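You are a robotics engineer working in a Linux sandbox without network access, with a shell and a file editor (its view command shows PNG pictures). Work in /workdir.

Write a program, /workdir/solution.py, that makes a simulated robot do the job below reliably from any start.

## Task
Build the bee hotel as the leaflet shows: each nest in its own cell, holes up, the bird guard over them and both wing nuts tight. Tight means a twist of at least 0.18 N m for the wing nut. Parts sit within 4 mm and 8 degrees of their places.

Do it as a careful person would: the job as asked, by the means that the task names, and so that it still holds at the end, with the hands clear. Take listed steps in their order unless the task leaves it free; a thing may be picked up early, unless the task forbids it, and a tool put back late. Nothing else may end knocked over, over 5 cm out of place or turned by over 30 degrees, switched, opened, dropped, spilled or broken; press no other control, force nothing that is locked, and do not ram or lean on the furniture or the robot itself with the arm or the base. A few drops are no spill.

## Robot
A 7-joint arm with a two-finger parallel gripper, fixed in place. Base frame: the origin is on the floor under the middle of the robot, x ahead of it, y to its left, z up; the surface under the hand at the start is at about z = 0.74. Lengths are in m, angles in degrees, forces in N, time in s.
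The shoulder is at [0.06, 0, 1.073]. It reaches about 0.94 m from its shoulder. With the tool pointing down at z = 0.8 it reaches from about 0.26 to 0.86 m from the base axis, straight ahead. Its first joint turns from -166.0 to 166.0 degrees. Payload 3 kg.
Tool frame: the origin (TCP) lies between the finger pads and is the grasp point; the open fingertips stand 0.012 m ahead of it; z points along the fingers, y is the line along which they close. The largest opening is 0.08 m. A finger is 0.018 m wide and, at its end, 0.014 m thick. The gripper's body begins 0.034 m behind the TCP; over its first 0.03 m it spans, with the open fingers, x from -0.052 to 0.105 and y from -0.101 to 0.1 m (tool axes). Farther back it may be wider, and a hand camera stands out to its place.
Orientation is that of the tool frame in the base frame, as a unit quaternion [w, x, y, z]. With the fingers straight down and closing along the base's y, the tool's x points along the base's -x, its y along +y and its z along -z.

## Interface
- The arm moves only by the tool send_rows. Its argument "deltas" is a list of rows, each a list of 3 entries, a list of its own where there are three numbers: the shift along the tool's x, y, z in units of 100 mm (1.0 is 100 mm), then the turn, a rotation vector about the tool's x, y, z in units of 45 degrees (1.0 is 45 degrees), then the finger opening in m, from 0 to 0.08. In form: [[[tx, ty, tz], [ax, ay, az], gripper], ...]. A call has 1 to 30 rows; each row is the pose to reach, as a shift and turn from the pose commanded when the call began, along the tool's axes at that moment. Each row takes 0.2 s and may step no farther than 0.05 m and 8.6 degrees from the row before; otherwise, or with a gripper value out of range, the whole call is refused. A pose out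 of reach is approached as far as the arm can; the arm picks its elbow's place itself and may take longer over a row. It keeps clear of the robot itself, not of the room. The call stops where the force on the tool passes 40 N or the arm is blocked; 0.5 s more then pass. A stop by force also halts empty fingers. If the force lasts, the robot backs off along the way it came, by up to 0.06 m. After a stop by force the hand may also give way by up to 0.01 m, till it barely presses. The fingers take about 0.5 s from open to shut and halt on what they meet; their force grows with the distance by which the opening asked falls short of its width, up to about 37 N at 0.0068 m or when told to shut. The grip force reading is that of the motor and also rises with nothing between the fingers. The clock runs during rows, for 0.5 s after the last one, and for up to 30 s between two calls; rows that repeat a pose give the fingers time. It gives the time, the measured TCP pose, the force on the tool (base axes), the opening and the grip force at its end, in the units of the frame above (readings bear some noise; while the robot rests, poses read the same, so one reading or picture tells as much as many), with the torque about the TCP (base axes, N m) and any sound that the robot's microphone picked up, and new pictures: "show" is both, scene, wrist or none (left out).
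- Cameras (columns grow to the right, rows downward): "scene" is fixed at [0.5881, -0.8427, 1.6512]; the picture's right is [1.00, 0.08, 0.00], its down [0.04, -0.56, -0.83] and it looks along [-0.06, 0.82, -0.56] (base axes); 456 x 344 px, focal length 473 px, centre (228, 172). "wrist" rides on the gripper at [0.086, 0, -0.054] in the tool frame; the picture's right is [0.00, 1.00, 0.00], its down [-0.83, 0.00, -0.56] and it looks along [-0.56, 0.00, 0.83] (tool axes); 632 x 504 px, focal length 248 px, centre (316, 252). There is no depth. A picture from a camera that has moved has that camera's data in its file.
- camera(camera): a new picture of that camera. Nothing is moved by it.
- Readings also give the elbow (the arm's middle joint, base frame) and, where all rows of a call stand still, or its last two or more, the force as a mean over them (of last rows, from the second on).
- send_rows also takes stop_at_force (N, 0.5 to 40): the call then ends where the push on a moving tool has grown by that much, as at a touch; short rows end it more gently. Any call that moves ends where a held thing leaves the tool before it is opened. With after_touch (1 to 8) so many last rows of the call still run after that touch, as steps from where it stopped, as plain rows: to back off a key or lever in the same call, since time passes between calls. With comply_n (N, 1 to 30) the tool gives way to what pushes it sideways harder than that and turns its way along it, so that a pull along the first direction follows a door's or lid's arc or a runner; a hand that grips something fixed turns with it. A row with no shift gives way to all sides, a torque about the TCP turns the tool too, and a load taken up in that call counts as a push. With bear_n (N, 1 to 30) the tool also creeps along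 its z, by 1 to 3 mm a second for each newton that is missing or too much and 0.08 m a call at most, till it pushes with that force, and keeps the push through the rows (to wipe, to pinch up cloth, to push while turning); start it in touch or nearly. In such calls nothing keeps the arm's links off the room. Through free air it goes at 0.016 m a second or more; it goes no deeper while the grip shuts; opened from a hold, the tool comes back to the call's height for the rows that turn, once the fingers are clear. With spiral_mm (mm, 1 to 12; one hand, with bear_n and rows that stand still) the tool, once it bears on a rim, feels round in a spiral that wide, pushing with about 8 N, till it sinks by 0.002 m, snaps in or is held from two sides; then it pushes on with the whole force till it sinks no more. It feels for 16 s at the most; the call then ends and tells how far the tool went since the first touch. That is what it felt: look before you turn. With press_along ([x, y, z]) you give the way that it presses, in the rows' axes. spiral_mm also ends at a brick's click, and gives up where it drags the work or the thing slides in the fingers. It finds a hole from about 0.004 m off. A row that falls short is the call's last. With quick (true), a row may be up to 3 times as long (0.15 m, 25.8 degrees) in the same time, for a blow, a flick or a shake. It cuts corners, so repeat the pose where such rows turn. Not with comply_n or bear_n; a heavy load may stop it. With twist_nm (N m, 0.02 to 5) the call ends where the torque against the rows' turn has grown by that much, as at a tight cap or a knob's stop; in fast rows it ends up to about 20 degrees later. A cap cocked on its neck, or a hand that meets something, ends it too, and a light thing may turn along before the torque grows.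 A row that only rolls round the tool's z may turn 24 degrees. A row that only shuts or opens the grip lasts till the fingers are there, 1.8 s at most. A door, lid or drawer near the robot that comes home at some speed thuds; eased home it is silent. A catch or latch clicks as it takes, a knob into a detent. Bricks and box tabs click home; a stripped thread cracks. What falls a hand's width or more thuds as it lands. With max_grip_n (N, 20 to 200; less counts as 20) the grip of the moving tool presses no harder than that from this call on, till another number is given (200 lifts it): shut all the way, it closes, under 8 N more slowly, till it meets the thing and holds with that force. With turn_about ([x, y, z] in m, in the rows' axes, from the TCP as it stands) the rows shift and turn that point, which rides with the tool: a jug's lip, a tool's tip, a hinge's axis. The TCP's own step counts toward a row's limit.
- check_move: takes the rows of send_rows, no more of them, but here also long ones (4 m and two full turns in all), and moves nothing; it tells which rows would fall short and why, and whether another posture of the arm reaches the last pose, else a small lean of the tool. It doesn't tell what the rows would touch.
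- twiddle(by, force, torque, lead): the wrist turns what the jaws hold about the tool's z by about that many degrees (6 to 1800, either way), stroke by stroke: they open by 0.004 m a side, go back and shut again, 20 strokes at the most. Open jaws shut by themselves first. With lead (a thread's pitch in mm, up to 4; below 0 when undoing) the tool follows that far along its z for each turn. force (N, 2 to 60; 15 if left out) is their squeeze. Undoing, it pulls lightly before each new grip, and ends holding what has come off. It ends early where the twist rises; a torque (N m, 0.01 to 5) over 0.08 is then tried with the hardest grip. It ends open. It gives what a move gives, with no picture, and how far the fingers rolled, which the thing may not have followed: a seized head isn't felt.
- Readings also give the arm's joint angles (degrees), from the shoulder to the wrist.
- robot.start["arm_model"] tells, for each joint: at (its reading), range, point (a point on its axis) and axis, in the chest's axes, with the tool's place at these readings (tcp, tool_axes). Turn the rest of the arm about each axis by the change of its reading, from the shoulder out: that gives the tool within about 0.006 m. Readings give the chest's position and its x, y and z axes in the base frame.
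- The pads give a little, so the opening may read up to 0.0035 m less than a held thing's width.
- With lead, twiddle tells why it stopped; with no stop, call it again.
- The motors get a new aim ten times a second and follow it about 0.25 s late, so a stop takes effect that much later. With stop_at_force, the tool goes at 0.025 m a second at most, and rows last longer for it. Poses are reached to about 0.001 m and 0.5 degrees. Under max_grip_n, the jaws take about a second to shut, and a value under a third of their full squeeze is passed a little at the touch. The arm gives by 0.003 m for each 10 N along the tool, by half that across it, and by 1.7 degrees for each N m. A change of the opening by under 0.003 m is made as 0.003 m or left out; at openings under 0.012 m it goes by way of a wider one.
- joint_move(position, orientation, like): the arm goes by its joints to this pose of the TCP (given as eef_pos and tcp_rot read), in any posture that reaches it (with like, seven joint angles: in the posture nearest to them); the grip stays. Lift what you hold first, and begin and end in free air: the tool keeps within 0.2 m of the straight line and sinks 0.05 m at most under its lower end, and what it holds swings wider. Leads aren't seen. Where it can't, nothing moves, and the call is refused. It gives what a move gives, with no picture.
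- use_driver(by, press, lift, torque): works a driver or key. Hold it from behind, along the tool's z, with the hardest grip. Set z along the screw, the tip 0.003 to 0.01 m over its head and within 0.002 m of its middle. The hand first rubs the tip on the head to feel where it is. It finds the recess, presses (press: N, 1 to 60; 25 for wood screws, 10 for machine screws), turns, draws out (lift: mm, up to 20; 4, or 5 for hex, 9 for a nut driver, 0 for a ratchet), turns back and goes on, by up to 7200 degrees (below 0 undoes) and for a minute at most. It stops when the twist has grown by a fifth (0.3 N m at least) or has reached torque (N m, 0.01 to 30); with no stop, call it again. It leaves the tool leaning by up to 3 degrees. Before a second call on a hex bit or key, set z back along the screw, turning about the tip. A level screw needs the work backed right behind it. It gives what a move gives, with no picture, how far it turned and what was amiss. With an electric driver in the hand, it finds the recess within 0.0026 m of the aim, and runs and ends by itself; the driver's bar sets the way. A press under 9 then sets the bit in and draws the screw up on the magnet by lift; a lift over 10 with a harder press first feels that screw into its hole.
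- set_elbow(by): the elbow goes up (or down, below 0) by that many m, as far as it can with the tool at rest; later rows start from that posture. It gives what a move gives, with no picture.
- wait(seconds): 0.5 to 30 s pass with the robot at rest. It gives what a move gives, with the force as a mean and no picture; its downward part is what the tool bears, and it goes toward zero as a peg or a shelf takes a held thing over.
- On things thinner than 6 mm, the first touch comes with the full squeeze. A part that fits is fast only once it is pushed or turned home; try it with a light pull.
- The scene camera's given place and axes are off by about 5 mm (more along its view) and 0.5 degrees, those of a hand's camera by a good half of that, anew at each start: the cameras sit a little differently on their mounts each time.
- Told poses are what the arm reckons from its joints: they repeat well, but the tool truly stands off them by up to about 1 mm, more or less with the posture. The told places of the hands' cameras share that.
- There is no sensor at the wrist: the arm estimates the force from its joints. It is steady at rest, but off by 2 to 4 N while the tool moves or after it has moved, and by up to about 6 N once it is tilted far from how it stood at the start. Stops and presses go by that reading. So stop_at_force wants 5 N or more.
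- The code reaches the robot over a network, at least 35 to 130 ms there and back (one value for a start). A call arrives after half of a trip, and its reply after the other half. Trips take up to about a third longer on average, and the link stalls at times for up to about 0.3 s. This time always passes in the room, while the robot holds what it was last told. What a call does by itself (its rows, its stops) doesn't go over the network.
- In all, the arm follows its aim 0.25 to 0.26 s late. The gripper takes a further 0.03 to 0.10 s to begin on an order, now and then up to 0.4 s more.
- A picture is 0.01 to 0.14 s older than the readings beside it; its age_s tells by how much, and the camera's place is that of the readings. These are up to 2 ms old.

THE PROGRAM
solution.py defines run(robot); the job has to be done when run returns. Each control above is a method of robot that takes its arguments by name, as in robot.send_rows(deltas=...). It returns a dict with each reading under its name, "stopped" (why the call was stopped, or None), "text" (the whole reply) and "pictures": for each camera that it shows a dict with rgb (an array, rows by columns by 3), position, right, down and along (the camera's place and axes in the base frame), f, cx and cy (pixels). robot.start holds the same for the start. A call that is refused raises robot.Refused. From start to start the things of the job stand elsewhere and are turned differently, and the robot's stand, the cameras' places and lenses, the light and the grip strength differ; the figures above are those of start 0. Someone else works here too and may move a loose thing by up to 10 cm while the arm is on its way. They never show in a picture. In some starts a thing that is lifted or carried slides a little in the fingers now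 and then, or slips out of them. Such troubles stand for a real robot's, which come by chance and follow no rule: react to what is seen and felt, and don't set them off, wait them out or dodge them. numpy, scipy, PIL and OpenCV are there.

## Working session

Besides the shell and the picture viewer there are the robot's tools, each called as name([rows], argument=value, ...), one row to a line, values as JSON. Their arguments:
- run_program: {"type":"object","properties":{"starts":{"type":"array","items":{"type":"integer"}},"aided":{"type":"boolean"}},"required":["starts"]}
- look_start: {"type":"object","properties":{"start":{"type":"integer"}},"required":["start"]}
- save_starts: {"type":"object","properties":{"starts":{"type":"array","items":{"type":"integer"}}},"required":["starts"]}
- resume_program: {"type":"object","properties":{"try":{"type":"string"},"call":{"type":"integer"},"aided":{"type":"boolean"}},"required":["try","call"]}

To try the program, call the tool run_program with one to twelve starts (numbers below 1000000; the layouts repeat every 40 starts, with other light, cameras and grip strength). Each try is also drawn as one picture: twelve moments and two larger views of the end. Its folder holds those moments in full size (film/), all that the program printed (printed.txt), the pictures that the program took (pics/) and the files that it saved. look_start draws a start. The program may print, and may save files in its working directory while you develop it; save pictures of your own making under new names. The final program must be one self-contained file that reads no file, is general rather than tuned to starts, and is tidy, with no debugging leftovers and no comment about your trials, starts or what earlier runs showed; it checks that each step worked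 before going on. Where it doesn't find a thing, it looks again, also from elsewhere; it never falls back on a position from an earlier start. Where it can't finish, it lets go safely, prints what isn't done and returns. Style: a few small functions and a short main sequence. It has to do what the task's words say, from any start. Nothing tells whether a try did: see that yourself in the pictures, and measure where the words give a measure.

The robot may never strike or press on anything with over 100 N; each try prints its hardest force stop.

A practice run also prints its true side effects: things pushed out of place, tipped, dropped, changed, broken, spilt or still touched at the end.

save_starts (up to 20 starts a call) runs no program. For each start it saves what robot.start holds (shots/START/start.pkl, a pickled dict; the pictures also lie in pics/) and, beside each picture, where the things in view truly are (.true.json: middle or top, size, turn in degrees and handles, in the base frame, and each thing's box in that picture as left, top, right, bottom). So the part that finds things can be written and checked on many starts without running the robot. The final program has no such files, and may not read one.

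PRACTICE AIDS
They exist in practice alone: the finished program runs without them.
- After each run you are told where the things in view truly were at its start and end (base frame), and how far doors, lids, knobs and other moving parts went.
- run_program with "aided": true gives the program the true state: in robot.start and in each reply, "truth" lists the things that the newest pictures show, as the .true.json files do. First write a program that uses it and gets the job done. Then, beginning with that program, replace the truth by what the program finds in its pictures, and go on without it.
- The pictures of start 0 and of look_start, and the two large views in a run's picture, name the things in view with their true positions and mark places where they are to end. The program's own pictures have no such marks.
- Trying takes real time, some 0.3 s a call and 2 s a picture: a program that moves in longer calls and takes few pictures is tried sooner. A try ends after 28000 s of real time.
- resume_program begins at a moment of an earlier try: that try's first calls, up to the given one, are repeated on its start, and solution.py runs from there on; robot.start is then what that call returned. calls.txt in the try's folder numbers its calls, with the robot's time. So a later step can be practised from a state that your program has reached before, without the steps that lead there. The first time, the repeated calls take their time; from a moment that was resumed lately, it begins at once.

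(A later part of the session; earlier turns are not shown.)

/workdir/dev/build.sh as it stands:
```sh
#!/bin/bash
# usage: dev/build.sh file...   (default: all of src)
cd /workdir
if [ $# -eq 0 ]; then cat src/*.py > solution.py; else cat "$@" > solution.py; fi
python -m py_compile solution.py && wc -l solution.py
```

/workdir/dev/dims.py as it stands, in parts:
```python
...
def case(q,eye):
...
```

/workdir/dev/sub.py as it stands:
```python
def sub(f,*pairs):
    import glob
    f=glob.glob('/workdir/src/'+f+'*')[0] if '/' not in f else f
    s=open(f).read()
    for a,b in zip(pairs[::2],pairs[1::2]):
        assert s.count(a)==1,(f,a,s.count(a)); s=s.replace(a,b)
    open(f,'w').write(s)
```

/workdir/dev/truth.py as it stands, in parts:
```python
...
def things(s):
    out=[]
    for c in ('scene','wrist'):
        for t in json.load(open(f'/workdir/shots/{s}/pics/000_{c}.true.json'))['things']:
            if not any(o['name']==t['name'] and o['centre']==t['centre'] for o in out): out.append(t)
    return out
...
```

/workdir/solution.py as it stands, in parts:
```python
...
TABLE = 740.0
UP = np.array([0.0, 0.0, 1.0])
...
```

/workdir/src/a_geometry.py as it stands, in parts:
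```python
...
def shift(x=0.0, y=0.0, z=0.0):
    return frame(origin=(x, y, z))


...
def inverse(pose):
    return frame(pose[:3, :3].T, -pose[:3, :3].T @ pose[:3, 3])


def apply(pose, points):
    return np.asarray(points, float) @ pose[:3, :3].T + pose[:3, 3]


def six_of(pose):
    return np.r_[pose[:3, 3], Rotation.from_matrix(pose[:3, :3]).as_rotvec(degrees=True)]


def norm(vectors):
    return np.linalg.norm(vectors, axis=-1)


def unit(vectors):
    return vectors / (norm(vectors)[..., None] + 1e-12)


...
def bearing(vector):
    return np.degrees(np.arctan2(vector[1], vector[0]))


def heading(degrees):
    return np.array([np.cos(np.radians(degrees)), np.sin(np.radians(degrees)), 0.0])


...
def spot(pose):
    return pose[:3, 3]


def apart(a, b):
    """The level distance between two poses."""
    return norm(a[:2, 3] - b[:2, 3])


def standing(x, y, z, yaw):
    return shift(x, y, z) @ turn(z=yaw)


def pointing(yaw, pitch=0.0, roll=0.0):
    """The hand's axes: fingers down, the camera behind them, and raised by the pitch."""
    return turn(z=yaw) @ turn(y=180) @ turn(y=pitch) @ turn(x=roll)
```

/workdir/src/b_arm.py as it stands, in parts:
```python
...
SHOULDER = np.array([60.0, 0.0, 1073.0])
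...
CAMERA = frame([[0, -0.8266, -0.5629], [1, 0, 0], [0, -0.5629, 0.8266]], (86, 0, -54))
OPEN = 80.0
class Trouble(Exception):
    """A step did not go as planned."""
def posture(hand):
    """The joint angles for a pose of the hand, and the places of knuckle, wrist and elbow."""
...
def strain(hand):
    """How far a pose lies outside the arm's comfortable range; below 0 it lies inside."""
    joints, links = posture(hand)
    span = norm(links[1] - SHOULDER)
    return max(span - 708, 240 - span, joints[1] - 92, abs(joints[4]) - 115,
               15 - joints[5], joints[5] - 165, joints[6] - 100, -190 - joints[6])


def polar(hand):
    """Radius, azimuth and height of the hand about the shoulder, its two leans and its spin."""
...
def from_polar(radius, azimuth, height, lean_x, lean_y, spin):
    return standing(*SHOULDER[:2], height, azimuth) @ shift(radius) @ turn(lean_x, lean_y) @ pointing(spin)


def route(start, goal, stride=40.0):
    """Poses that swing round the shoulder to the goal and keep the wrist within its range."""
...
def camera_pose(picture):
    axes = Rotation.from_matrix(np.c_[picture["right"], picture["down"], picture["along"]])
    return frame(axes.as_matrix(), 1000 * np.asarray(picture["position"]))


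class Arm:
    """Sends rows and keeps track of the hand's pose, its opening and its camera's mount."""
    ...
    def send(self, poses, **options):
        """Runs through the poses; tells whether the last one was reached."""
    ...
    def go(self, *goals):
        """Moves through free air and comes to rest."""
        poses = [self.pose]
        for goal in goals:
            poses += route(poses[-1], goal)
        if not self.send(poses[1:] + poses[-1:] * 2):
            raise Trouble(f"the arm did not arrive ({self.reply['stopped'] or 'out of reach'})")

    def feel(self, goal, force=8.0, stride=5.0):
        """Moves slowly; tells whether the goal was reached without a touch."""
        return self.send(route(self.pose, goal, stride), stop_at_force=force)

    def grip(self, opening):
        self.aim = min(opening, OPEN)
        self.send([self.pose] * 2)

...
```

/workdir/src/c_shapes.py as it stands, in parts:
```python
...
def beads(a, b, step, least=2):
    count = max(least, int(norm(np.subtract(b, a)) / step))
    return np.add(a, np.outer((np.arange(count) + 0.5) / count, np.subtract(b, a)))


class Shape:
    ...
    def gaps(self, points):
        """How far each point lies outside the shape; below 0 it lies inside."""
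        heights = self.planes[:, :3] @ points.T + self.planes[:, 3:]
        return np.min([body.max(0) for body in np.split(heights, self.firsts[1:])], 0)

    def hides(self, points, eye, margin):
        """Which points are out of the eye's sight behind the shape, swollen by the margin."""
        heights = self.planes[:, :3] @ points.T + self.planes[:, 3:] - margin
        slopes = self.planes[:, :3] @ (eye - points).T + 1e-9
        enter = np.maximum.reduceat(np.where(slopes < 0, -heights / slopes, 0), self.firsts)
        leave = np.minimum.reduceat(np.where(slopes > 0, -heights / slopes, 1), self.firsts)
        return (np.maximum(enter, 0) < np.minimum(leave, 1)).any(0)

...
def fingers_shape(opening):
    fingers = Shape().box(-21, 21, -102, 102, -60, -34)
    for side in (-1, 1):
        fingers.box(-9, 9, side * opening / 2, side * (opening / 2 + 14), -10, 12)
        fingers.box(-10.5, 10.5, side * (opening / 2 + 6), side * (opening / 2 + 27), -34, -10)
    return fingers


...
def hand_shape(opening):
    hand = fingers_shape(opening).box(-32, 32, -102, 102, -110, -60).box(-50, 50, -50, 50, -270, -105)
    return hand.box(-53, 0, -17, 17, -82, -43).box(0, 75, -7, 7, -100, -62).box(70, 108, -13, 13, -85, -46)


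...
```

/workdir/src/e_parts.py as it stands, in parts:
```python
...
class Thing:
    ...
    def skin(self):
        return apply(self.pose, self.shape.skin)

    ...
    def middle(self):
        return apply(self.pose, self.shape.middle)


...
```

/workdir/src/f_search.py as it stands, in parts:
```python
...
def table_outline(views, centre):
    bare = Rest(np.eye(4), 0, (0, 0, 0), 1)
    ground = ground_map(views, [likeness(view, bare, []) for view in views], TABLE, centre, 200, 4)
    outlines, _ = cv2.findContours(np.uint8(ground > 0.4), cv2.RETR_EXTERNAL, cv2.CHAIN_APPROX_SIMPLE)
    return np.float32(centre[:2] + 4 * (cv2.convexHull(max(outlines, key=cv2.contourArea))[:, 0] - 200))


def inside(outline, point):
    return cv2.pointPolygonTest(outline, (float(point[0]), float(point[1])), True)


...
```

```bash
cd /workdir; cat > src/g_plan.py <<'EOF'
# ---------------------------------------------------------------- planning

class Obstacles:
    """The skin points of some things, and the room that they and the table leave."""

    def __init__(self, things):
        self.points = np.vstack([np.zeros((1, 3)), *(thing.skin for thing in things)])

    def room(self, shape, pose):
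        local, corners = apply(inverse(pose), self.points), np.vstack(shape.corners)
        near = ((local > corners.min(0) - 30) & (local < corners.max(0) + 30)).all(1)
        return min(shape.gaps(local[near]).min(initial=30), lowest(shape, pose) - TABLE)

    def room_for_arm(self, hand, opening):
        links = posture(hand)[1]
        axis = np.vstack([beads(a, b, 50) for a, b in zip(links, links[1:])])
        arm = min(cdist(axis, self.points[::7]).min(), axis[:, 2].min() - TABLE) - 65
        return min(arm, self.room(hand_shape(round(opening)), hand))


def lowest(shape, pose):
    return apply(pose, np.vstack(shape.corners))[:, 2].min()


def raised(pose, by):
    return shift(z=by) @ pose


def lean(hand):
    return np.degrees(np.arccos(np.clip(-hand[2, 2], -1, 1)))


def awkwardness(hand):
    return lean(hand) + abs(polar(hand)[5] - 45) / 15 + max(strain(hand) + 15, 0) / 2


def picks(thing, others):
    """The grasps, in the thing's frame, that the hand can reach without touching anything; best first."""
    kind, obstacles, options = thing.kind, Obstacles(others), []
    for twin, grasp in product(kind.twins, kind.grasps):
        hand = thing.pose @ twin @ grasp
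        if lean(hand) < 47 and abs(hand[2, 1]) < 0.15 and max(strain(hand), strain(raised(hand, 60))) < 0:
            hand = raised(hand, max(0, lowest(thing.shape, thing.pose) + 1.5 - lowest(hand_shape(0), hand)))
            room = obstacles.room_for_arm(hand, kind.width + 12)
            if room > 1.2:
                options.append((awkwardness(hand) + 5 * max(9 - room, 0), twin, inverse(thing.pose) @ hand))
    return sorted(options, key=lambda option: option[0])


def setting(kind, grasp, goal, obstacles):
    """How to bring a thing in this grasp to its goal: the cost, the thing's pose, and the height
    above that pose at which the fingers have to let go. None if there is no way."""
    best = None
    for pose in (goal @ twin for twin in kind.twins if twin[2, 2] > 0):
        hand = pose @ grasp
        cost = awkwardness(hand) - lean(hand) / 2
        if max(strain(hand), strain(raised(hand, 150))) < 0:
            for rise in range(1, 36 if kind is SPACER else 22, 2):
                if best and cost + 2 * rise > best[0]:
                    break
                if obstacles.room_for_arm(raised(hand, rise), kind.width + 7) > 2:
                    best = cost + 2 * rise, pose, rise
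    return best


def plan(thing, goal, others):
    """The best twin and grasp to take a thing to its goal with, or None."""
    obstacles, best, tried = Obstacles(others), None, {}
    for cost, twin, grasp in picks(thing, others):
        if best and cost > best[0]:
            break
        grasp = inverse(twin) @ grasp
        key = tuple(np.round(grasp, 1).flat)
        if key not in tried:
            tried[key] = setting(thing.kind, grasp, goal, obstacles)
        if tried[key] and (not best or cost + tried[key][0] < best[0]):
            best = cost + tried[key][0], twin, grasp
    return best and best[1:]


def free_place(thing, others, table):
    """A pose on the bare table within easy reach, well away from everything."""
    points, best = Obstacles(others).points[::5, :2], None
    for radius, azimuth in product(range(400, 680, 30), range(-120, 121, 4)):
        place = SHOULDER[:2] + radius * heading(azimuth)[:2]
        room = min(norm(points - place).min(), 2 * inside(table, place), 150)
        worth = room - 0.05 * norm(place - thing.middle[:2])
        if not best or worth > best[0]:
            best = worth, standing(*place, TABLE, azimuth)
    return best[1]


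def viewpoint(target, distance, spin, things):
    """A hand pose near the given spin from which the camera has a clear look at a point."""
    obstacles, ray = Obstacles(things), unit(CAMERA[:3, :3] @ (0, -0.25, 1))
    options = product(range(-90, 181, 30), (10, -10, -25), (distance, distance + 70, distance + 140))
    for yaw, pitch, far in sorted(options, key=lambda o: abs(o[0] - spin) - 3 * o[1] + o[2]):
        axes = pointing(bearing(target - SHOULDER) + yaw, pitch)
        hand = shift(*(target - apply(axes, spot(CAMERA) + far * ray))) @ axes
        eye = spot(hand @ CAMERA)
        hidden = any(t.shape.hides(apply(inverse(t.pose), [target]), apply(inverse(t.pose), eye), -1)[0]
                     for t in things if t.skin[:, 2].max() > target[2] + 10 and t.kind is not CASE)
        if not hidden and strain(hand) < 0 and obstacles.room_for_arm(hand, OPEN) > 20:
            return hand
    raise Trouble("there is no place to look from")


def detours(start, goal, cruise):
    """Ever wider ways from one pose to another: straight, over the top, and round near the shoulder."""
    if apart(start, goal) < 150:
        yield [goal]
    for height, radius in ((cruise, 999), (cruise + 60, 999), (cruise + 120, 999), (cruise + 60, 620), (1130, 520)):
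        ends = [raised(pose, np.clip(height - pose[2, 3], 0, 999 if radius == 999 else 90)) for pose in (start, goal)]
        tops = [from_polar(min(r, radius), azimuth, max(z, height), *rest) for r, azimuth, z, *rest in map(polar, ends)]
        yield [ends[0], *tops, ends[1], goal]


EOF
cat > src/h_bench.py <<'EOF'
# ---------------------------------------------------------------- the bench

class Bench:
    """The arm, the things that it has seen, and the one that it holds."""

    def __init__(self, robot):
        self.arm, self.things, self.held, self.grasp = Arm(robot), [], None, None
        scene = camera_pose(robot.start["pictures"]["scene"])
        self.middle = spot(scene) + scene[:3, 2] * (TABLE - scene[2, 3]) / scene[2, 2]
        self.table = self.case = None

    def besides(self, thing):
        return [other for other in self.things if other is not thing]

    def travel(self, goal):
        """Goes to a pose by the first way that keeps the hand and its load clear of everything."""
        arm, obstacles = self.arm, Obstacles(self.besides(self.held))
        loads = [(self.held.shape, inverse(self.grasp))] if self.held else []

        def room(hand):
            return min([obstacles.room_for_arm(hand, max(arm.gap, arm.aim)),
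                        *(obstacles.room(shape, hand @ pose) for shape, pose in loads)])

        hang = max(hand[2, 3] - lowest(shape, hand @ pose) for hand in (arm.pose, goal)
                   for shape, pose in [(hand_shape(0), np.eye(4)), *loads])
        needed = min(14, room(arm.pose) - 1.5, room(goal) - 1.5)
        for corners in detours(arm.pose, goal, TABLE + 170 + hang):
            poses = [pose for a, b in zip([arm.pose, *corners], corners) for pose in route(a, b, 15)]
            if all(strain(pose) < 9 and room(pose) > needed for pose in poses):
                return arm.go(*corners)
        raise Trouble("there is no clear way for the arm")

    def look(self):
        view = self.arm.look()
        if self.held:
            self.held.pose = self.arm.pose @ inverse(self.grasp)
        return view

    def look_at(self, point, distance, spin=45):
        self.travel(viewpoint(point, distance, spin, self.besides(self.held)))
        return self.look()

    def sweep(self, radius=570, spin=90):
        """Pictures along an arc high over the table."""
        azimuths, views = bearing(self.middle - SHOULDER) + np.linspace(-56, 52, 8), []
        for azimuth in azimuths if polar(self.arm.pose)[1] < azimuths[4] else azimuths[::-1]:
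            axes, eye = pointing(azimuth + spin, 19), SHOULDER + radius * heading(azimuth) + 52 * UP
            self.travel(shift(*(eye - spot(axes @ CAMERA))) @ axes)
            views.append(self.look())
        return views

    def refit(self, thing, views, across=5):
        """Brings a thing's pose up to date; tells whether the views show it about where it was."""
        slack = (across, across, 1.5 * (thing.kind is SPACER), 0, 0, across * (2 if thing.kind is NUT else 0.8))
        pose, share = fit(thing.shape, thing.pose, views, slack, self.besides(thing))
        if share > 0.55:
            self.place(thing, pose)
        return share > 0.55

    def place(self, thing, pose):
        thing.pose = pose
        for part in self.things:
            if part.seat is not None:
                part.pose = self.case.pose @ part.seat

    def discover(self, kinds, views):
        """Adds what the views show of the kinds; gives the kinds that they don't show."""
        missing = []
        for kind in kinds:
            thing = find(kind, views, self.things, self.table, self.middle, 650)
            (self.things if thing else missing).append(thing or kind)
        return missing

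    def locate(self, thing, spin=45):
        """Takes a close look at a thing, and searches for it if it has gone from there."""
        top = np.r_[thing.middle[:2], min(thing.skin[:, 2].max(), TABLE + 90)]
        views = [] if thing.kind is None else [self.look_at(top, 240 if thing.kind in (CASE, GUARD, LONG) else 190, spin)]
        if self.refit(thing, views):
            return views
        for more in (lambda: [self.look_at(top, 330, spin + by) for by in (0, 120 if spin < 45 else -120)], self.sweep):
            views = more()
            found = find(thing.kind, views, self.besides(thing), self.table, top, 220 if len(views) < 3 else 700)
            if found:
                self.place(thing, found.pose)
                raise Trouble(f"the {thing.kind.name} has been moved")
        raise Trouble(f"the {thing.kind.name} is nowhere to be seen")


def survey(bench, kinds):
    """Finds the case and the leaflet, measures the camera's mount on the case, and finds all else."""
    views = bench.sweep()
    bench.table = table_outline(views, bench.middle)
    if bench.discover([CASE, LEAFLET], views):
        raise Trouble("the case or the leaflet is nowhere to be seen")
    bench.case = case = bench.things[0]
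    rounds = [bench.look_at(apply(case.pose, (0, 25, 82)), 270, spin) for spin in (150, 60, -30, -90)]
    case.pose, _ = fit(case.shape, case.pose, rounds, (8, 8, 0, 0, 0, 3, 3, 3, 4, 0.5, 0.5, 0.5))
    bench.refit(bench.things[1], views, 8)
    bench.table = table_outline(views, bench.middle)
    return bench.discover(kinds, views + rounds)


EOF
cat > src/i_handle.py <<'EOF'
# ---------------------------------------------------------------- handling

def lift_clear(obstacles, shape, pose, room):
    """The least height to raise a shape by, so that it has the given room there and above."""
    return next((by + 3 for by in range(150, 0, -3) if obstacles.room(shape, raised(pose, by)) < room), 3)


def pick(bench, thing, grasp, views):
    """Takes a thing in the given grasp and lifts it clear."""
    arm, width = bench.arm, thing.kind.width
    above = thing.skin[:, 2].max() + 22 - lowest(fingers_shape(0), thing.pose @ grasp)
    bench.travel(raised(thing.pose @ grasp, above))
    if not bench.refit(thing, [bench.look(), *views], 2):
        raise Trouble(f"the {thing.kind.name} is not under the hand")
    arm.aim, hand = width + 12, thing.pose @ grasp
    arm.go(raised(hand, above - 8))
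    if not arm.feel(hand):
        raise Trouble(f"the fingers met something at the {thing.kind.name}")
    arm.grip(0)
    if abs(arm.gap + 1 - width) > 3.5:
        raise Trouble(f"the fingers missed the {thing.kind.name}")
    bench.held, bench.grasp = thing, grasp
    arm.go(raised(hand, 30 + min(50, lift_clear(Obstacles(bench.besides(thing)), thing.shape, thing.pose, 8))))


def check_grasp(bench, view, scale=1.0):
    """Measures how the held thing sits between the fingers."""
    held = bench.held
    slack = scale * np.array([4, 0.6, 4, 1.5, 5, 1.5])
    pose, share = fit(held.shape, held.pose, [view], slack, bench.besides(held), view.hand)
    if share < 0.5:
        raise Trouble(f"the {held.kind.name} does not sit in the fingers as it should")
    held.pose, bench.grasp = pose, inverse(pose) @ view.hand


def line_up(bench, goal_of, on_case):
    """Brings the held thing just over its goal, by the camera; gives its pose at the goal and the release height."""
    held, aligned = bench.held, None
    for attempt in range(6):
        obstacles = Obstacles(bench.besides(held))
        way = setting(held.kind, bench.grasp, goal_of(), obstacles)
        if not way:
            raise Trouble(f"the {held.kind.name} can't be set down from this grasp")
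        _, pose, rise = way
        above = lift_clear(obstacles, held.shape, pose, 5) + (25 if attempt == 0 else 0)
        hand = raised(pose @ bench.grasp, max(above, rise))
        if attempt > 1 and abs(six_of(inverse(bench.arm.pose) @ hand)[[0, 1, 3, 4, 5]]).max() < 0.8:
            bench.arm.go(hand)
            return pose, rise
        bench.travel(hand)
        view = bench.look()
        check_grasp(bench, view)
        if on_case and not bench.refit(bench.case, [view]):
            raise Trouble("the case is not under the hand")
    raise Trouble(f"the {held.kind.name} does not line up")


def put(bench, goal_of, on_case=True):
    """Lowers the held thing to its goal and lets go."""
    arm, held = bench.arm, bench.held
    for _ in range(4):
        pose, rise = line_up(bench, goal_of, on_case)
        start, end = arm.pose, raised(pose @ bench.grasp, rise)
        if arm.feel(end) or arm.pose[2, 3] < end[2, 3] + 2:
            arm.grip(held.kind.width + 7)
            held.pose, bench.held = pose, None
            arm.go(raised(arm.pose, 75))
            return
        arm.go(start)
    raise Trouble(f"the {held.kind.name} does not go in")


def seated(bench, thing):
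    """Whether a fresh picture shows the thing within 2.5 mm and 4 degrees of where it was put."""
    view = bench.look()
    pose, share = fit(thing.shape, thing.pose, [view], (1, 1, 8, 1, 1, 2), bench.besides(thing))
    error = six_of(inverse(thing.pose) @ pose)
    return share > 0.5 and norm(error[:3]) < 2.5 and norm(error[3:]) < 4


def install(bench, kind, seat):
    for _ in range(3):
        loose = [thing for thing in bench.things if thing.kind is kind and thing.seat is None]
        plans = [(thing, plan(thing, bench.case.pose @ seat, bench.besides(thing))) for thing in loose]
        thing, way = max(plans, key=lambda entry: entry[1] is not None)
        goal_of = (lambda: bench.case.pose @ seat)
        if not way:
            place = free_place(thing, bench.besides(thing), bench.table)
            goal_of, way = (lambda: place), plan(thing, place, bench.besides(thing))
            direct = False
        else:
            direct = True
        twin, grasp = way
        bench.arm.aim = OPEN
        views = bench.locate(thing, polar(thing.pose @ twin @ grasp)[5])
        thing.pose = thing.pose @ twin
        pick(bench, thing, grasp, views)
        put(bench, goal_of, direct)
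        print(kind.name, "seated", seated(bench, thing))
        if direct:
            thing.seat = inverse(bench.case.pose) @ thing.pose
            return


EOF
cat > src/j_main.py <<'EOF'
# ---------------------------------------------------------------- the job

STUDS = (-61, 61)
STEPS = [(LONG, shift(0, 0, 12)), (SHORT, standing(-29, 0, 12, 90)), (SHORT, standing(29, 0, 12, 90)),
         *((SPACER, shift(0, y, 82)) for y in STUDS),
         (LOG, shift(0, 93.5, 12)), (REED, shift(0, 29, 12)), (PALE, shift(-58, 29, 12)), (RED, shift(58, 29, 12)),
         (BROWN, shift(0, -29, 12)), (GREY, shift(-58, -29, 12)), (REED, shift(58, -29, 12)),
         (GUARD, shift(0, 0, 120))]


def run(robot):
    bench = Bench(robot)
    print(survey(bench, [LONG, SHORT, SHORT, BOARD, GUARD, LOG, PALE, RED, GREY, BROWN, REED, REED, NUT, NUT, SPACER, SPACER]))
    for kind, seat in STEPS:
        install(bench, kind, seat)
EOF
python - <<'EOF'
import sys; sys.path.insert(0,'/workdir/dev')
from sub import sub
sub('a_',"from scipy.spatial.transform","from scipy.spatial.distance import cdist\nfrom scipy.spatial.transform")
sub('b_',"""            poses += route(poses[-1], goal)
        if not self.send(poses[1:] + poses[-1:] * 2):""","""            if abs(goal - poses[-1]).max() > 1e-3:
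                poses += route(poses[-1], goal) + [goal]
        if not self.send(poses[1:] + poses[-1:]):""")
EOF
cat > dev/instr.py <<'EOF'


# ---- development instrumentation
import pickle as _pk, traceback as _tb, time as _time
np.set_printoptions(precision=2,suppress=True,linewidth=200)
_L=open('log.txt','w'); _N=[0]; _B=[None]; _FITS=[]
def log(*a): print(f'[{_N[0]}]',*a,file=_L,flush=True)
class _Robot:
    def __init__(s,r): s.r=r; s.start=r.start; s.Refused=r.Refused
    def __getattr__(s,n):
        def f(**k):
            o=getattr(s.r,n)(**k); _N[0]+=1
            if n=='camera': s.last=o
            elif o.get('stopped') or 'out of reach' in o['text'] or 'sound' in o['text'] or n!='send_rows' or set(o)-_KEYS:
                log('  CALL',n,{a:b for a,b in k.items() if a!='deltas'},'|',' ; '.join(l for l in o['text'].split('\n') if not l.startswith(('chest','elbow','tcp_rot','joints allow')))[:700])
            return o
        return f
_KEYS={'stopped','text','time_s','eef_pos','tcp_rot','ft_force','wrist_torque','opening','grasp_force','joint angles','elbow','chest position','chest axes','pictures','mean force',"joints allow a turn about the tool's z of",'truth'}
_fit=fit; _infind=[0]
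def _name(shape): return next((v.name for v in globals().values() if isinstance(v,Kind) and v.shape is shape),'?')
def fit(shape,pose,views,slack,others=(),pivot=None):
    q,sh=_fit(shape,pose,views,slack,others,pivot)
    if not _infind[0]:
        pv=shift(*apply(pose,shape.middle)) if pivot is None else pivot
        log('   fit',_name(shape),'hand' if pivot is not None else '',f'{sh:.2f}',six_of(inverse(pv)@q@inverse(pose)@pv),[v.n for v in views])
        _FITS.append(dict(name=_name(shape),before=pose,after=q,share=sh,slack=slack,pivot=pivot,views=[(v.n,v.hand,v.gap) for v in views],mount=views[0].arm.mount,others=[(t.kind.name,t.pose) for t in others]))
    return q,sh
_find=find
def find(kind,*a):
    _infind[0]=1; LOGF.clear(); t=_find(kind,*a); _infind[0]=0
    rows=sorted([(round(c*s*s,2),round(c,2),round(float(s),2)) for _,_,_,c,s,o in LOGF if not o])[::-1][:3]
    log('  find',kind.name,t and (t.middle.round(0),round(t.pose[2,2],1)),[tuple(map(float,r)) for r in rows]); return t
_look=Arm.look
def _lk(s):
    was=s.pose; v=_look(s); v.n=_N[0]; v.gap=s.gap; e=six_of(inverse(was)@s.pose)
    if abs(e).max()>0.7: log('   pose off',e)
    return v
Arm.look=_lk
def _wrap(owner,name,show):
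    f=getattr(owner,name) if owner else globals()[name]
    def g(*a,**k):
        t=_time.process_time()
        try: r=f(*a,**k)
        except Trouble as e: log(' TROUBLE in',name,':',e); raise
        s=show(r,*a,**k)
        if s is not None: log(s,f'({_time.process_time()-t:.1f}s)' if _time.process_time()-t>2 else '')
        return r
    setattr(owner,name,g) if owner else globals().__setitem__(name,g)
_wrap(Arm,'feel',lambda r,s,goal,*a,**k:f'  feel {r} left {spot(s.pose)-spot(goal)} F {s.reply["ft_force"]} j {s.reply["joint angles"]}')
_wrap(Arm,'grip',lambda r,s,o:f'  grip {o} gap {s.gap:.1f} f {s.reply["grasp_force"]}')
_wrap(None,'plan',lambda r,t,*a:f' plan {t.kind.name} '+(f'{polar(t.pose@r[0]@r[1])} g {spot(r[1])}' if r else 'NONE'))
_wrap(None,'line_up',lambda r,b,*a,**k:f'  lined up rise {r[1]} {polar(b.arm.pose)} in case {six_of(inverse(b.case.pose)@r[0])}')
_wrap(None,'install',lambda r,b,k,*a:f'=== installed {k.name} t={b.arm.reply["time_s"]}')
_wrap(None,'survey',lambda r,b,*a:(_B.__setitem__(0,b),f'=== surveyed, mount {six_of(inverse(CAMERA)@b.arm.mount)} bias {spot(b.arm.bias)}')[1])
_run=run
def run(robot):
    try: _run(_Robot(robot))
    except Exception: s=_tb.format_exc(); log(s); print(s[-400:])
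    _pk.dump(_FITS,open('fits.pkl','wb'))
EOF
dev/build.sh src/*.py dev/instr.py
```

```text
1141 solution.py
```

run_program(starts=[45])

```text
start 45: the program ran to its end; ended at 17 s after 16 calls; force stops 0; side effects: none; picture: runs/009_start45/film.png
truly, at the start (base frame, m): bee hotel case middle [0.455, 0.539, 0.814], turned -46.0 degrees; long divider middle [0.571, 0.267, 0.79], turned -48.0 degrees; short divider middle [0.506, 0.246, 0.79], turned -48.0 degrees; spacer middle [0.705, 0.433, 0.759], turned 120.0 degrees; short divider middle [0.463, 0.208, 0.79], turned -48.0 degrees; spacer middle [0.59, 0.454, 0.759], turned 71.0 degrees; pale nest block middle [0.37, 0.704, 0.785], turned -140.0 degrees; reed bundle middle [0.078, 0.773, 0.785], turned -53.0 degrees; red nest block middle [0.341, 0.353, 0.785], turned 85.0 degrees; grey nest block middle [0.013, 0.694, 0.785], turned -28.0 degrees; brown nest block middle [0.231, 0.716, 0.785], turned 52.0 degrees; reed bundle middle [0.189, 0.633, 0.785], turned -17.0 degrees; nest log middle [0.254, 0.518, 0.785], turned -57.0 degrees; bird guard middle [0.67, 0.35, 0.748], turned -48.0 degrees; wing nut middle [0.611, 0.13, 0.772], turned -48.0 degrees; wing nut middle [0.567, 0.092, 0.772], turned -48.0 degrees
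truly, at the end (base frame, m): bee hotel case middle [0.455, 0.539, 0.814], turned -46.0 degrees; long divider middle [0.571, 0.267, 0.79], turned -48.0 degrees; short divider middle [0.506, 0.246, 0.79], turned -48.0 degrees; spacer middle [0.705, 0.433, 0.759], turned 120.0 degrees; short divider middle [0.463, 0.208, 0.79], turned -48.0 degrees; pale nest block middle [0.37, 0.704, 0.785], turned -140.0 degrees; reed bundle middle [0.078, 0.773, 0.785], turned -53.0 degrees; red nest block middle [0.341, 0.353, 0.785], turned 85.0 degrees; grey nest block middle [0.013, 0.694, 0.785], turned -28.0 degrees; brown nest block middle [0.231, 0.716, 0.785], turned 52.0 degrees; reed bundle middle [0.189, 0.633, 0.785], turned -17.0 degrees; nest log middle [0.254, 0.518, 0.785], turned -57.0 degrees; bird guard middle [0.67, 0.35, 0.748], turned -48.0 degrees
SPACER, SPACER]))
          ~~~~~~^^^^^^^^^^^^^^^^^^^^^^^^^^^^^^^^^^^^^^^^^^^^^^^^^^^^^^^^^^^^^^^^^^^^^^^^^^^^^^^^^^^^^^^^^^^^^^^^^^^^^^^^^^^^^^
  File "solution.py", line 1125, in g
    try: r=f(*a,**k)
           ~^^^^^^^^
  File "solution.py", line 955, in survey
    raise Trouble("the case or the leaflet is nowhere to be seen")
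<run_path>.Trouble: the case or the leaflet is nowhere to be seen
```

```bash
cd /workdir; cat $(ls -d runs/* | tail -1)/log.txt | cut -c1-330 | head -150
```

```text
[6]    pose off [ 0.29 -0.95 -0.63 -0.25  0.04  0.25]
[8]    pose off [ 0.22  1.03 -0.44  0.26 -0.14 -0.13]
[14]    pose off [-0.03 -0.8  -0.61 -0.03  0.06  0.08]
[16]   find case None []
[16]   find leaflet None []
[16]  TROUBLE in survey : the case or the leaflet is nowhere to be seen
[16] Traceback (most recent call last):
  File "solution.py", line 1139, in run
    try: _run(_Robot(robot))
         ~~~~^^^^^^^^^^^^^^^
  File "solution.py", line 1080, in run
    print(survey(bench, [LONG, SHORT, SHORT, BOARD, GUARD, LOG, PALE, RED, GREY, BROWN, REED, REED, NUT, NUT, SPACER, SPACER]))
          ~~~~~~^^^^^^^^^^^^^^^^^^^^^^^^^^^^^^^^^^^^^^^^^^^^^^^^^^^^^^^^^^^^^^^^^^^^^^^^^^^^^^^^^^^^^^^^^^^^^^^^^^^^^^^^^^^^^^
  File "solution.py", line 1125, in g
    try: r=f(*a,**k)
           ~^^^^^^^^
  File "solution.py", line 955, in survey
    raise Trouble("the case or the leaflet is nowhere to be seen")
<run_path>.Trouble: the case or the leaflet is nowhere to be seen
```

```bash
cd /workdir && ls -la . src dev runs | head -100 && cat src/a_geometry.py src/b_arm.py
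```

```text
.:
total 104
drwxr-xr-x 11 agent agent  4096 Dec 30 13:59 .
drwxr-xr-x 22 root  root   4096 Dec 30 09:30 ..
drwxr-xr-x  2 agent agent  4096 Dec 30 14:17 __pycache__
drwxr-xr-x  2 agent agent  4096 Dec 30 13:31 data
drwxr-xr-x  2 agent agent  4096 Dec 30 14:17 dev
drwxr-xr-x  2 agent agent  4096 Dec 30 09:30 pics
drwxr-xr-x 12 agent agent  4096 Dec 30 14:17 runs
drwxr-xr-x 42 agent agent  4096 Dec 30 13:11 shots
-rw-r--r--  1 agent agent 53255 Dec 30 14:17 solution.py
drwxr-xr-x  2 agent agent  4096 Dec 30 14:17 src
drwxr-xr-x  3 agent agent  4096 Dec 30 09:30 start0
drwxr-xr-x  2 agent agent  4096 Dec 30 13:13 view

dev:
total 72
drwxr-xr-x  2 agent agent 4096 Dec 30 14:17 .
drwxr-xr-x 11 agent agent 4096 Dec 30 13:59 ..
-rw-r--r--  1 agent agent 2390 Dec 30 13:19 ba.py
-rwxr-xr-x  1 agent agent  214 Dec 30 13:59 build.sh
-rw-r--r--  1 agent agent 1766 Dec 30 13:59 collect.py
-rw-r--r--  1 agent agent 6968 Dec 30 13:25 dims.py
-rw-r--r--  1 agent agent 4098 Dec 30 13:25 dims2.py
-rw-r--r--  1 agent agent 3580 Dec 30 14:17 instr.py
-rw-r--r--  1 agent agent 2496 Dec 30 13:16 lib0.py
-rw-r--r--  1 agent agent 2378 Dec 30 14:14 off.py
-rw-r--r--  1 agent agent  831 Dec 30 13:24 q.pkl
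-rw-r--r--  1 agent agent  943 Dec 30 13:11 sheet.py
-rw-r--r--  1 agent agent  523 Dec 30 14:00 show.py
-rw-r--r--  1 agent agent  254 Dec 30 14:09 sub.py
-rw-r--r--  1 agent agent 1451 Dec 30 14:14 tfind.py
-rw-r--r--  1 agent agent  896 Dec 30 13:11 truth.py

runs:
total 48
drwxr-xr-x 12 agent agent 4096 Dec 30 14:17 .
drwxr-xr-x 11 agent agent 4096 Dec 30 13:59 ..
drwxr-xr-x  3 agent agent 4096 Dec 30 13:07 002_start1
drwxr-xr-x  4 agent agent 4096 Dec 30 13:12 004_start0
drwxr-xr-x  4 agent agent 4096 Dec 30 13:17 005_start0
drwxr-xr-x  4 agent agent 4096 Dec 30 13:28 006_start0
drwxr-xr-x  4 agent agent 4096 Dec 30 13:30 007_start33
drwxr-xr-x  4 agent agent 4096 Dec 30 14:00 008_start41
drwxr-xr-x  4 agent agent 4096 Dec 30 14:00 008_start44
drwxr-xr-x  4 agent agent 4096 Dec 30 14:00 008_start52
drwxr-xr-x  4 agent agent 4096 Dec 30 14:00 008_start56
drwxr-xr-x  4 agent agent 4096 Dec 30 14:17 009_start45

src:
total 80
drwxr-xr-x  2 agent agent 4096 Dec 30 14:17 .
drwxr-xr-x 11 agent agent 4096 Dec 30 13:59 ..
-rw-r--r--  1 agent agent 2206 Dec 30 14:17 a_geometry.py
-rw-r--r--  1 agent agent 5385 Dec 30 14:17 b_arm.py
-rw-r--r--  1 agent agent 9168 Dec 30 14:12 c_shapes.py
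-rw-r--r--  1 agent agent 7558 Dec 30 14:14 d_vision.py
-rw-r--r--  1 agent agent 3914 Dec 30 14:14 e_parts.py
-rw-r--r--  1 agent agent 5536 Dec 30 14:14 f_search.py
-rw-r--r--  1 agent agent 5511 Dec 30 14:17 g_plan.py
-rw-r--r--  1 agent agent 4995 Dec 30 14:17 h_bench.py
-rw-r--r--  1 agent agent 4670 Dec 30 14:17 i_handle.py
-rw-r--r--  1 agent agent  732 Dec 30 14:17 j_main.py
"""Builds the bee hotel of the leaflet with a wrist camera and edge models of its parts.

Lengths are in mm and angles in degrees; poses are 4 x 4 matrices.
"""
from dataclasses import dataclass
from functools import cached_property, lru_cache
from itertools import product

import cv2
import numpy as np
from scipy.spatial.distance import cdist
from scipy.spatial.transform import Rotation

TABLE = 740.0
UP = np.array([0.0, 0.0, 1.0])


# ---------------------------------------------------------------- geometry

def frame(axes=np.eye(3), origin=(0, 0, 0)):
    pose = np.eye(4)
    pose[:3, :3], pose[:3, 3] = axes, origin
    return pose


def shift(x=0.0, y=0.0, z=0.0):
    return frame(origin=(x, y, z))


def turn(x=0.0, y=0.0, z=0.0):
    return frame(cv2.Rodrigues(np.radians([x, y, z]))[0])


def nudge(six):
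    return shift(*six[:3]) @ turn(*six[3:])


def inverse(pose):
    return frame(pose[:3, :3].T, -pose[:3, :3].T @ pose[:3, 3])


def apply(pose, points):
    return np.asarray(points, float) @ pose[:3, :3].T + pose[:3, 3]


def six_of(pose):
    return np.r_[pose[:3, 3], Rotation.from_matrix(pose[:3, :3]).as_rotvec(degrees=True)]


def norm(vectors):
    return np.linalg.norm(vectors, axis=-1)


def unit(vectors):
    return vectors / (norm(vectors)[..., None] + 1e-12)


def cross(a, b):
    return np.array([a[1] * b[2] - a[2] * b[1], a[2] * b[0] - a[0] * b[2], a[0] * b[1] - a[1] * b[0]])


def bearing(vector):
    return np.degrees(np.arctan2(vector[1], vector[0]))


def heading(degrees):
    return np.array([np.cos(np.radians(degrees)), np.sin(np.radians(degrees)), 0.0])


def wrap(degrees, low=-180.0):
    return (degrees - low) % 360 + low


def angle_about(axis, start, end):
    return np.degrees(np.arctan2(cross(start, end) @ axis, start @ end))


def spot(pose):
    return pose[:3, 3]


def apart(a, b):
    """The level distance between two poses."""
    return norm(a[:2, 3] - b[:2, 3])


def standing(x, y, z, yaw):
    return shift(x, y, z) @ turn(z=yaw)


def pointing(yaw, pitch=0.0, roll=0.0):
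    """The hand's axes: fingers down, the camera behind them, and raised by the pitch."""
    return turn(z=yaw) @ turn(y=180) @ turn(y=pitch) @ turn(x=roll)


# ---------------------------------------------------------------- the arm

SHOULDER = np.array([60.0, 0.0, 1073.0])
UPPER_ARM, FOREARM = 326.6, 392.8
CAMERA = frame([[0, -0.8266, -0.5629], [1, 0, 0], [0, -0.5629, 0.8266]], (86, 0, -54))
OPEN = 80.0


class Trouble(Exception):
    """A step did not go as planned."""


def posture(hand):
    """The joint angles for a pose of the hand, and the places of knuckle, wrist and elbow."""
    fingers = hand[:3, 2]
    knuckle = spot(hand) - 207 * fingers - SHOULDER
    fore = unit(knuckle * [1, 1, 0])
    for _ in range(6):
        across = unit(fore - (fore @ fingers) * fingers)
        wrist = knuckle - 88 * across
        out, rise = unit(wrist * [1, 1, 0]), np.arcsin(wrist[2] / norm(wrist))
        span = np.clip(norm(wrist), 150, UPPER_ARM + FOREARM - 0.5)
        upper = rise + np.arccos((UPPER_ARM**2 + span**2 - FOREARM**2) / (2 * UPPER_ARM * span))
        lower = rise - np.arccos((FOREARM**2 + span**2 - UPPER_ARM**2) / (2 * FOREARM * span)) - 0.211
        fore = out * np.cos(lower) + [0, 0, np.sin(lower)]
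    joints = [bearing(out), 75.4 - np.degrees(upper), 0.0, np.degrees(upper - lower) + 14.6,
              angle_about(fore, cross(UP, out), unit(cross(fore, fingers))),
              np.degrees(np.arccos(fore @ fingers)), wrap(angle_about(fingers, -across, hand[:3, 0]), -225)]
    elbow = UPPER_ARM * (out * np.cos(upper) + UP * np.sin(upper))
    return np.array(joints), np.array([knuckle, wrist, elbow]) + SHOULDER


def strain(hand):
    """How far a pose lies outside the arm's comfortable range; below 0 it lies inside."""
    joints, links = posture(hand)
    span = norm(links[1] - SHOULDER)
    return max(span - 708, 240 - span, joints[1] - 92, abs(joints[4]) - 115,
               15 - joints[5], joints[5] - 165, joints[6] - 100, -190 - joints[6])


def polar(hand):
    """Radius, azimuth and height of the hand about the shoulder, its two leans and its spin."""
    reach = spot(hand) - SHOULDER
    local = turn(z=-bearing(reach)) @ hand
    lean = unit(cross(local[:3, 2], UP)) * np.degrees(np.arccos(np.clip(-local[2, 2], -1, 1)))
    spin = wrap(bearing(-(turn(*-lean) @ local)[:3, 0]), -135)
    return np.array([norm(reach[:2]), bearing(reach), hand[2, 3], lean[0], lean[1], spin])


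def from_polar(radius, azimuth, height, lean_x, lean_y, spin):
    return standing(*SHOULDER[:2], height, azimuth) @ shift(radius) @ turn(lean_x, lean_y) @ pointing(spin)


def route(start, goal, stride=40.0):
    """Poses that swing round the shoulder to the goal and keep the wrist within its range."""
    a, b = polar(start), polar(goal)
    change = b - a
    way = norm([change[0], np.radians(change[1]) * max(a[0], b[0]), change[2]])
    swing = abs(change[1] + change[5]) + norm(change[3:5]) + abs(change[1]) * max(norm(a[3:5]), norm(b[3:5])) / 57
    count = int(max(way / stride, swing / 8)) + 1
    return [from_polar(*(a + change * (k + 1) / count)) for k in range(count)]


def camera_pose(picture):
    axes = Rotation.from_matrix(np.c_[picture["right"], picture["down"], picture["along"]])
    return frame(axes.as_matrix(), 1000 * np.asarray(picture["position"]))


class Arm:
    """Sends rows and keeps track of the hand's pose, its opening and its camera's mount."""

    def __init__(self, robot):
        self.robot, self.mount, self.aim = robot, CAMERA, OPEN
        self.note(robot.start)
        told = camera_pose(robot.start["pictures"]["wrist"]) @ inverse(CAMERA)
        self.bias = shift(*(spot(self.pose) - spot(told)))

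    def note(self, reply, goal=None):
        axes = Rotation.from_quat(np.roll(reply["tcp_rot"], -1)).as_matrix()
        self.reply, self.gap = reply, 1000 * reply["opening"]
        self.pose = frame(axes, 1000 * np.asarray(reply["eef_pos"]))
        arrived = goal is not None and not reply["stopped"] and abs(six_of(inverse(goal) @ self.pose)).max() < 4
        if arrived:
            self.pose = goal
        return arrived

    def send(self, poses, **options):
        """Runs through the poses; tells whether the last one was reached."""
        for first in range(0, len(poses), 22):
            batch = poses[first:first + 22]
            steps = [six_of(inverse(self.pose) @ pose) for pose in batch]
            rows = [[list(step[:3] / 100), list(step[3:] / 45), self.aim / 1000] for step in steps]
            if not self.note(self.robot.send_rows(deltas=rows, **options), batch[-1]):
                return False
        return True

    def go(self, *goals):
        """Moves through free air and comes to rest."""
        poses = [self.pose]
        for goal in goals:
            if abs(goal - poses[-1]).max() > 1e-3:
                poses += route(poses[-1], goal) + [goal]
        if not self.send(poses[1:] + poses[-1:]):
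            raise Trouble(f"the arm did not arrive ({self.reply['stopped'] or 'out of reach'})")

    def feel(self, goal, force=8.0, stride=5.0):
        """Moves slowly; tells whether the goal was reached without a touch."""
        return self.send(route(self.pose, goal, stride), stop_at_force=force)

    def grip(self, opening):
        self.aim = min(opening, OPEN)
        self.send([self.pose] * 2)

    def look(self):
        picture = self.robot.camera(camera="wrist")["pictures"]["wrist"]
        self.pose = self.bias @ camera_pose(picture) @ inverse(CAMERA)
        return View(picture, self)
```

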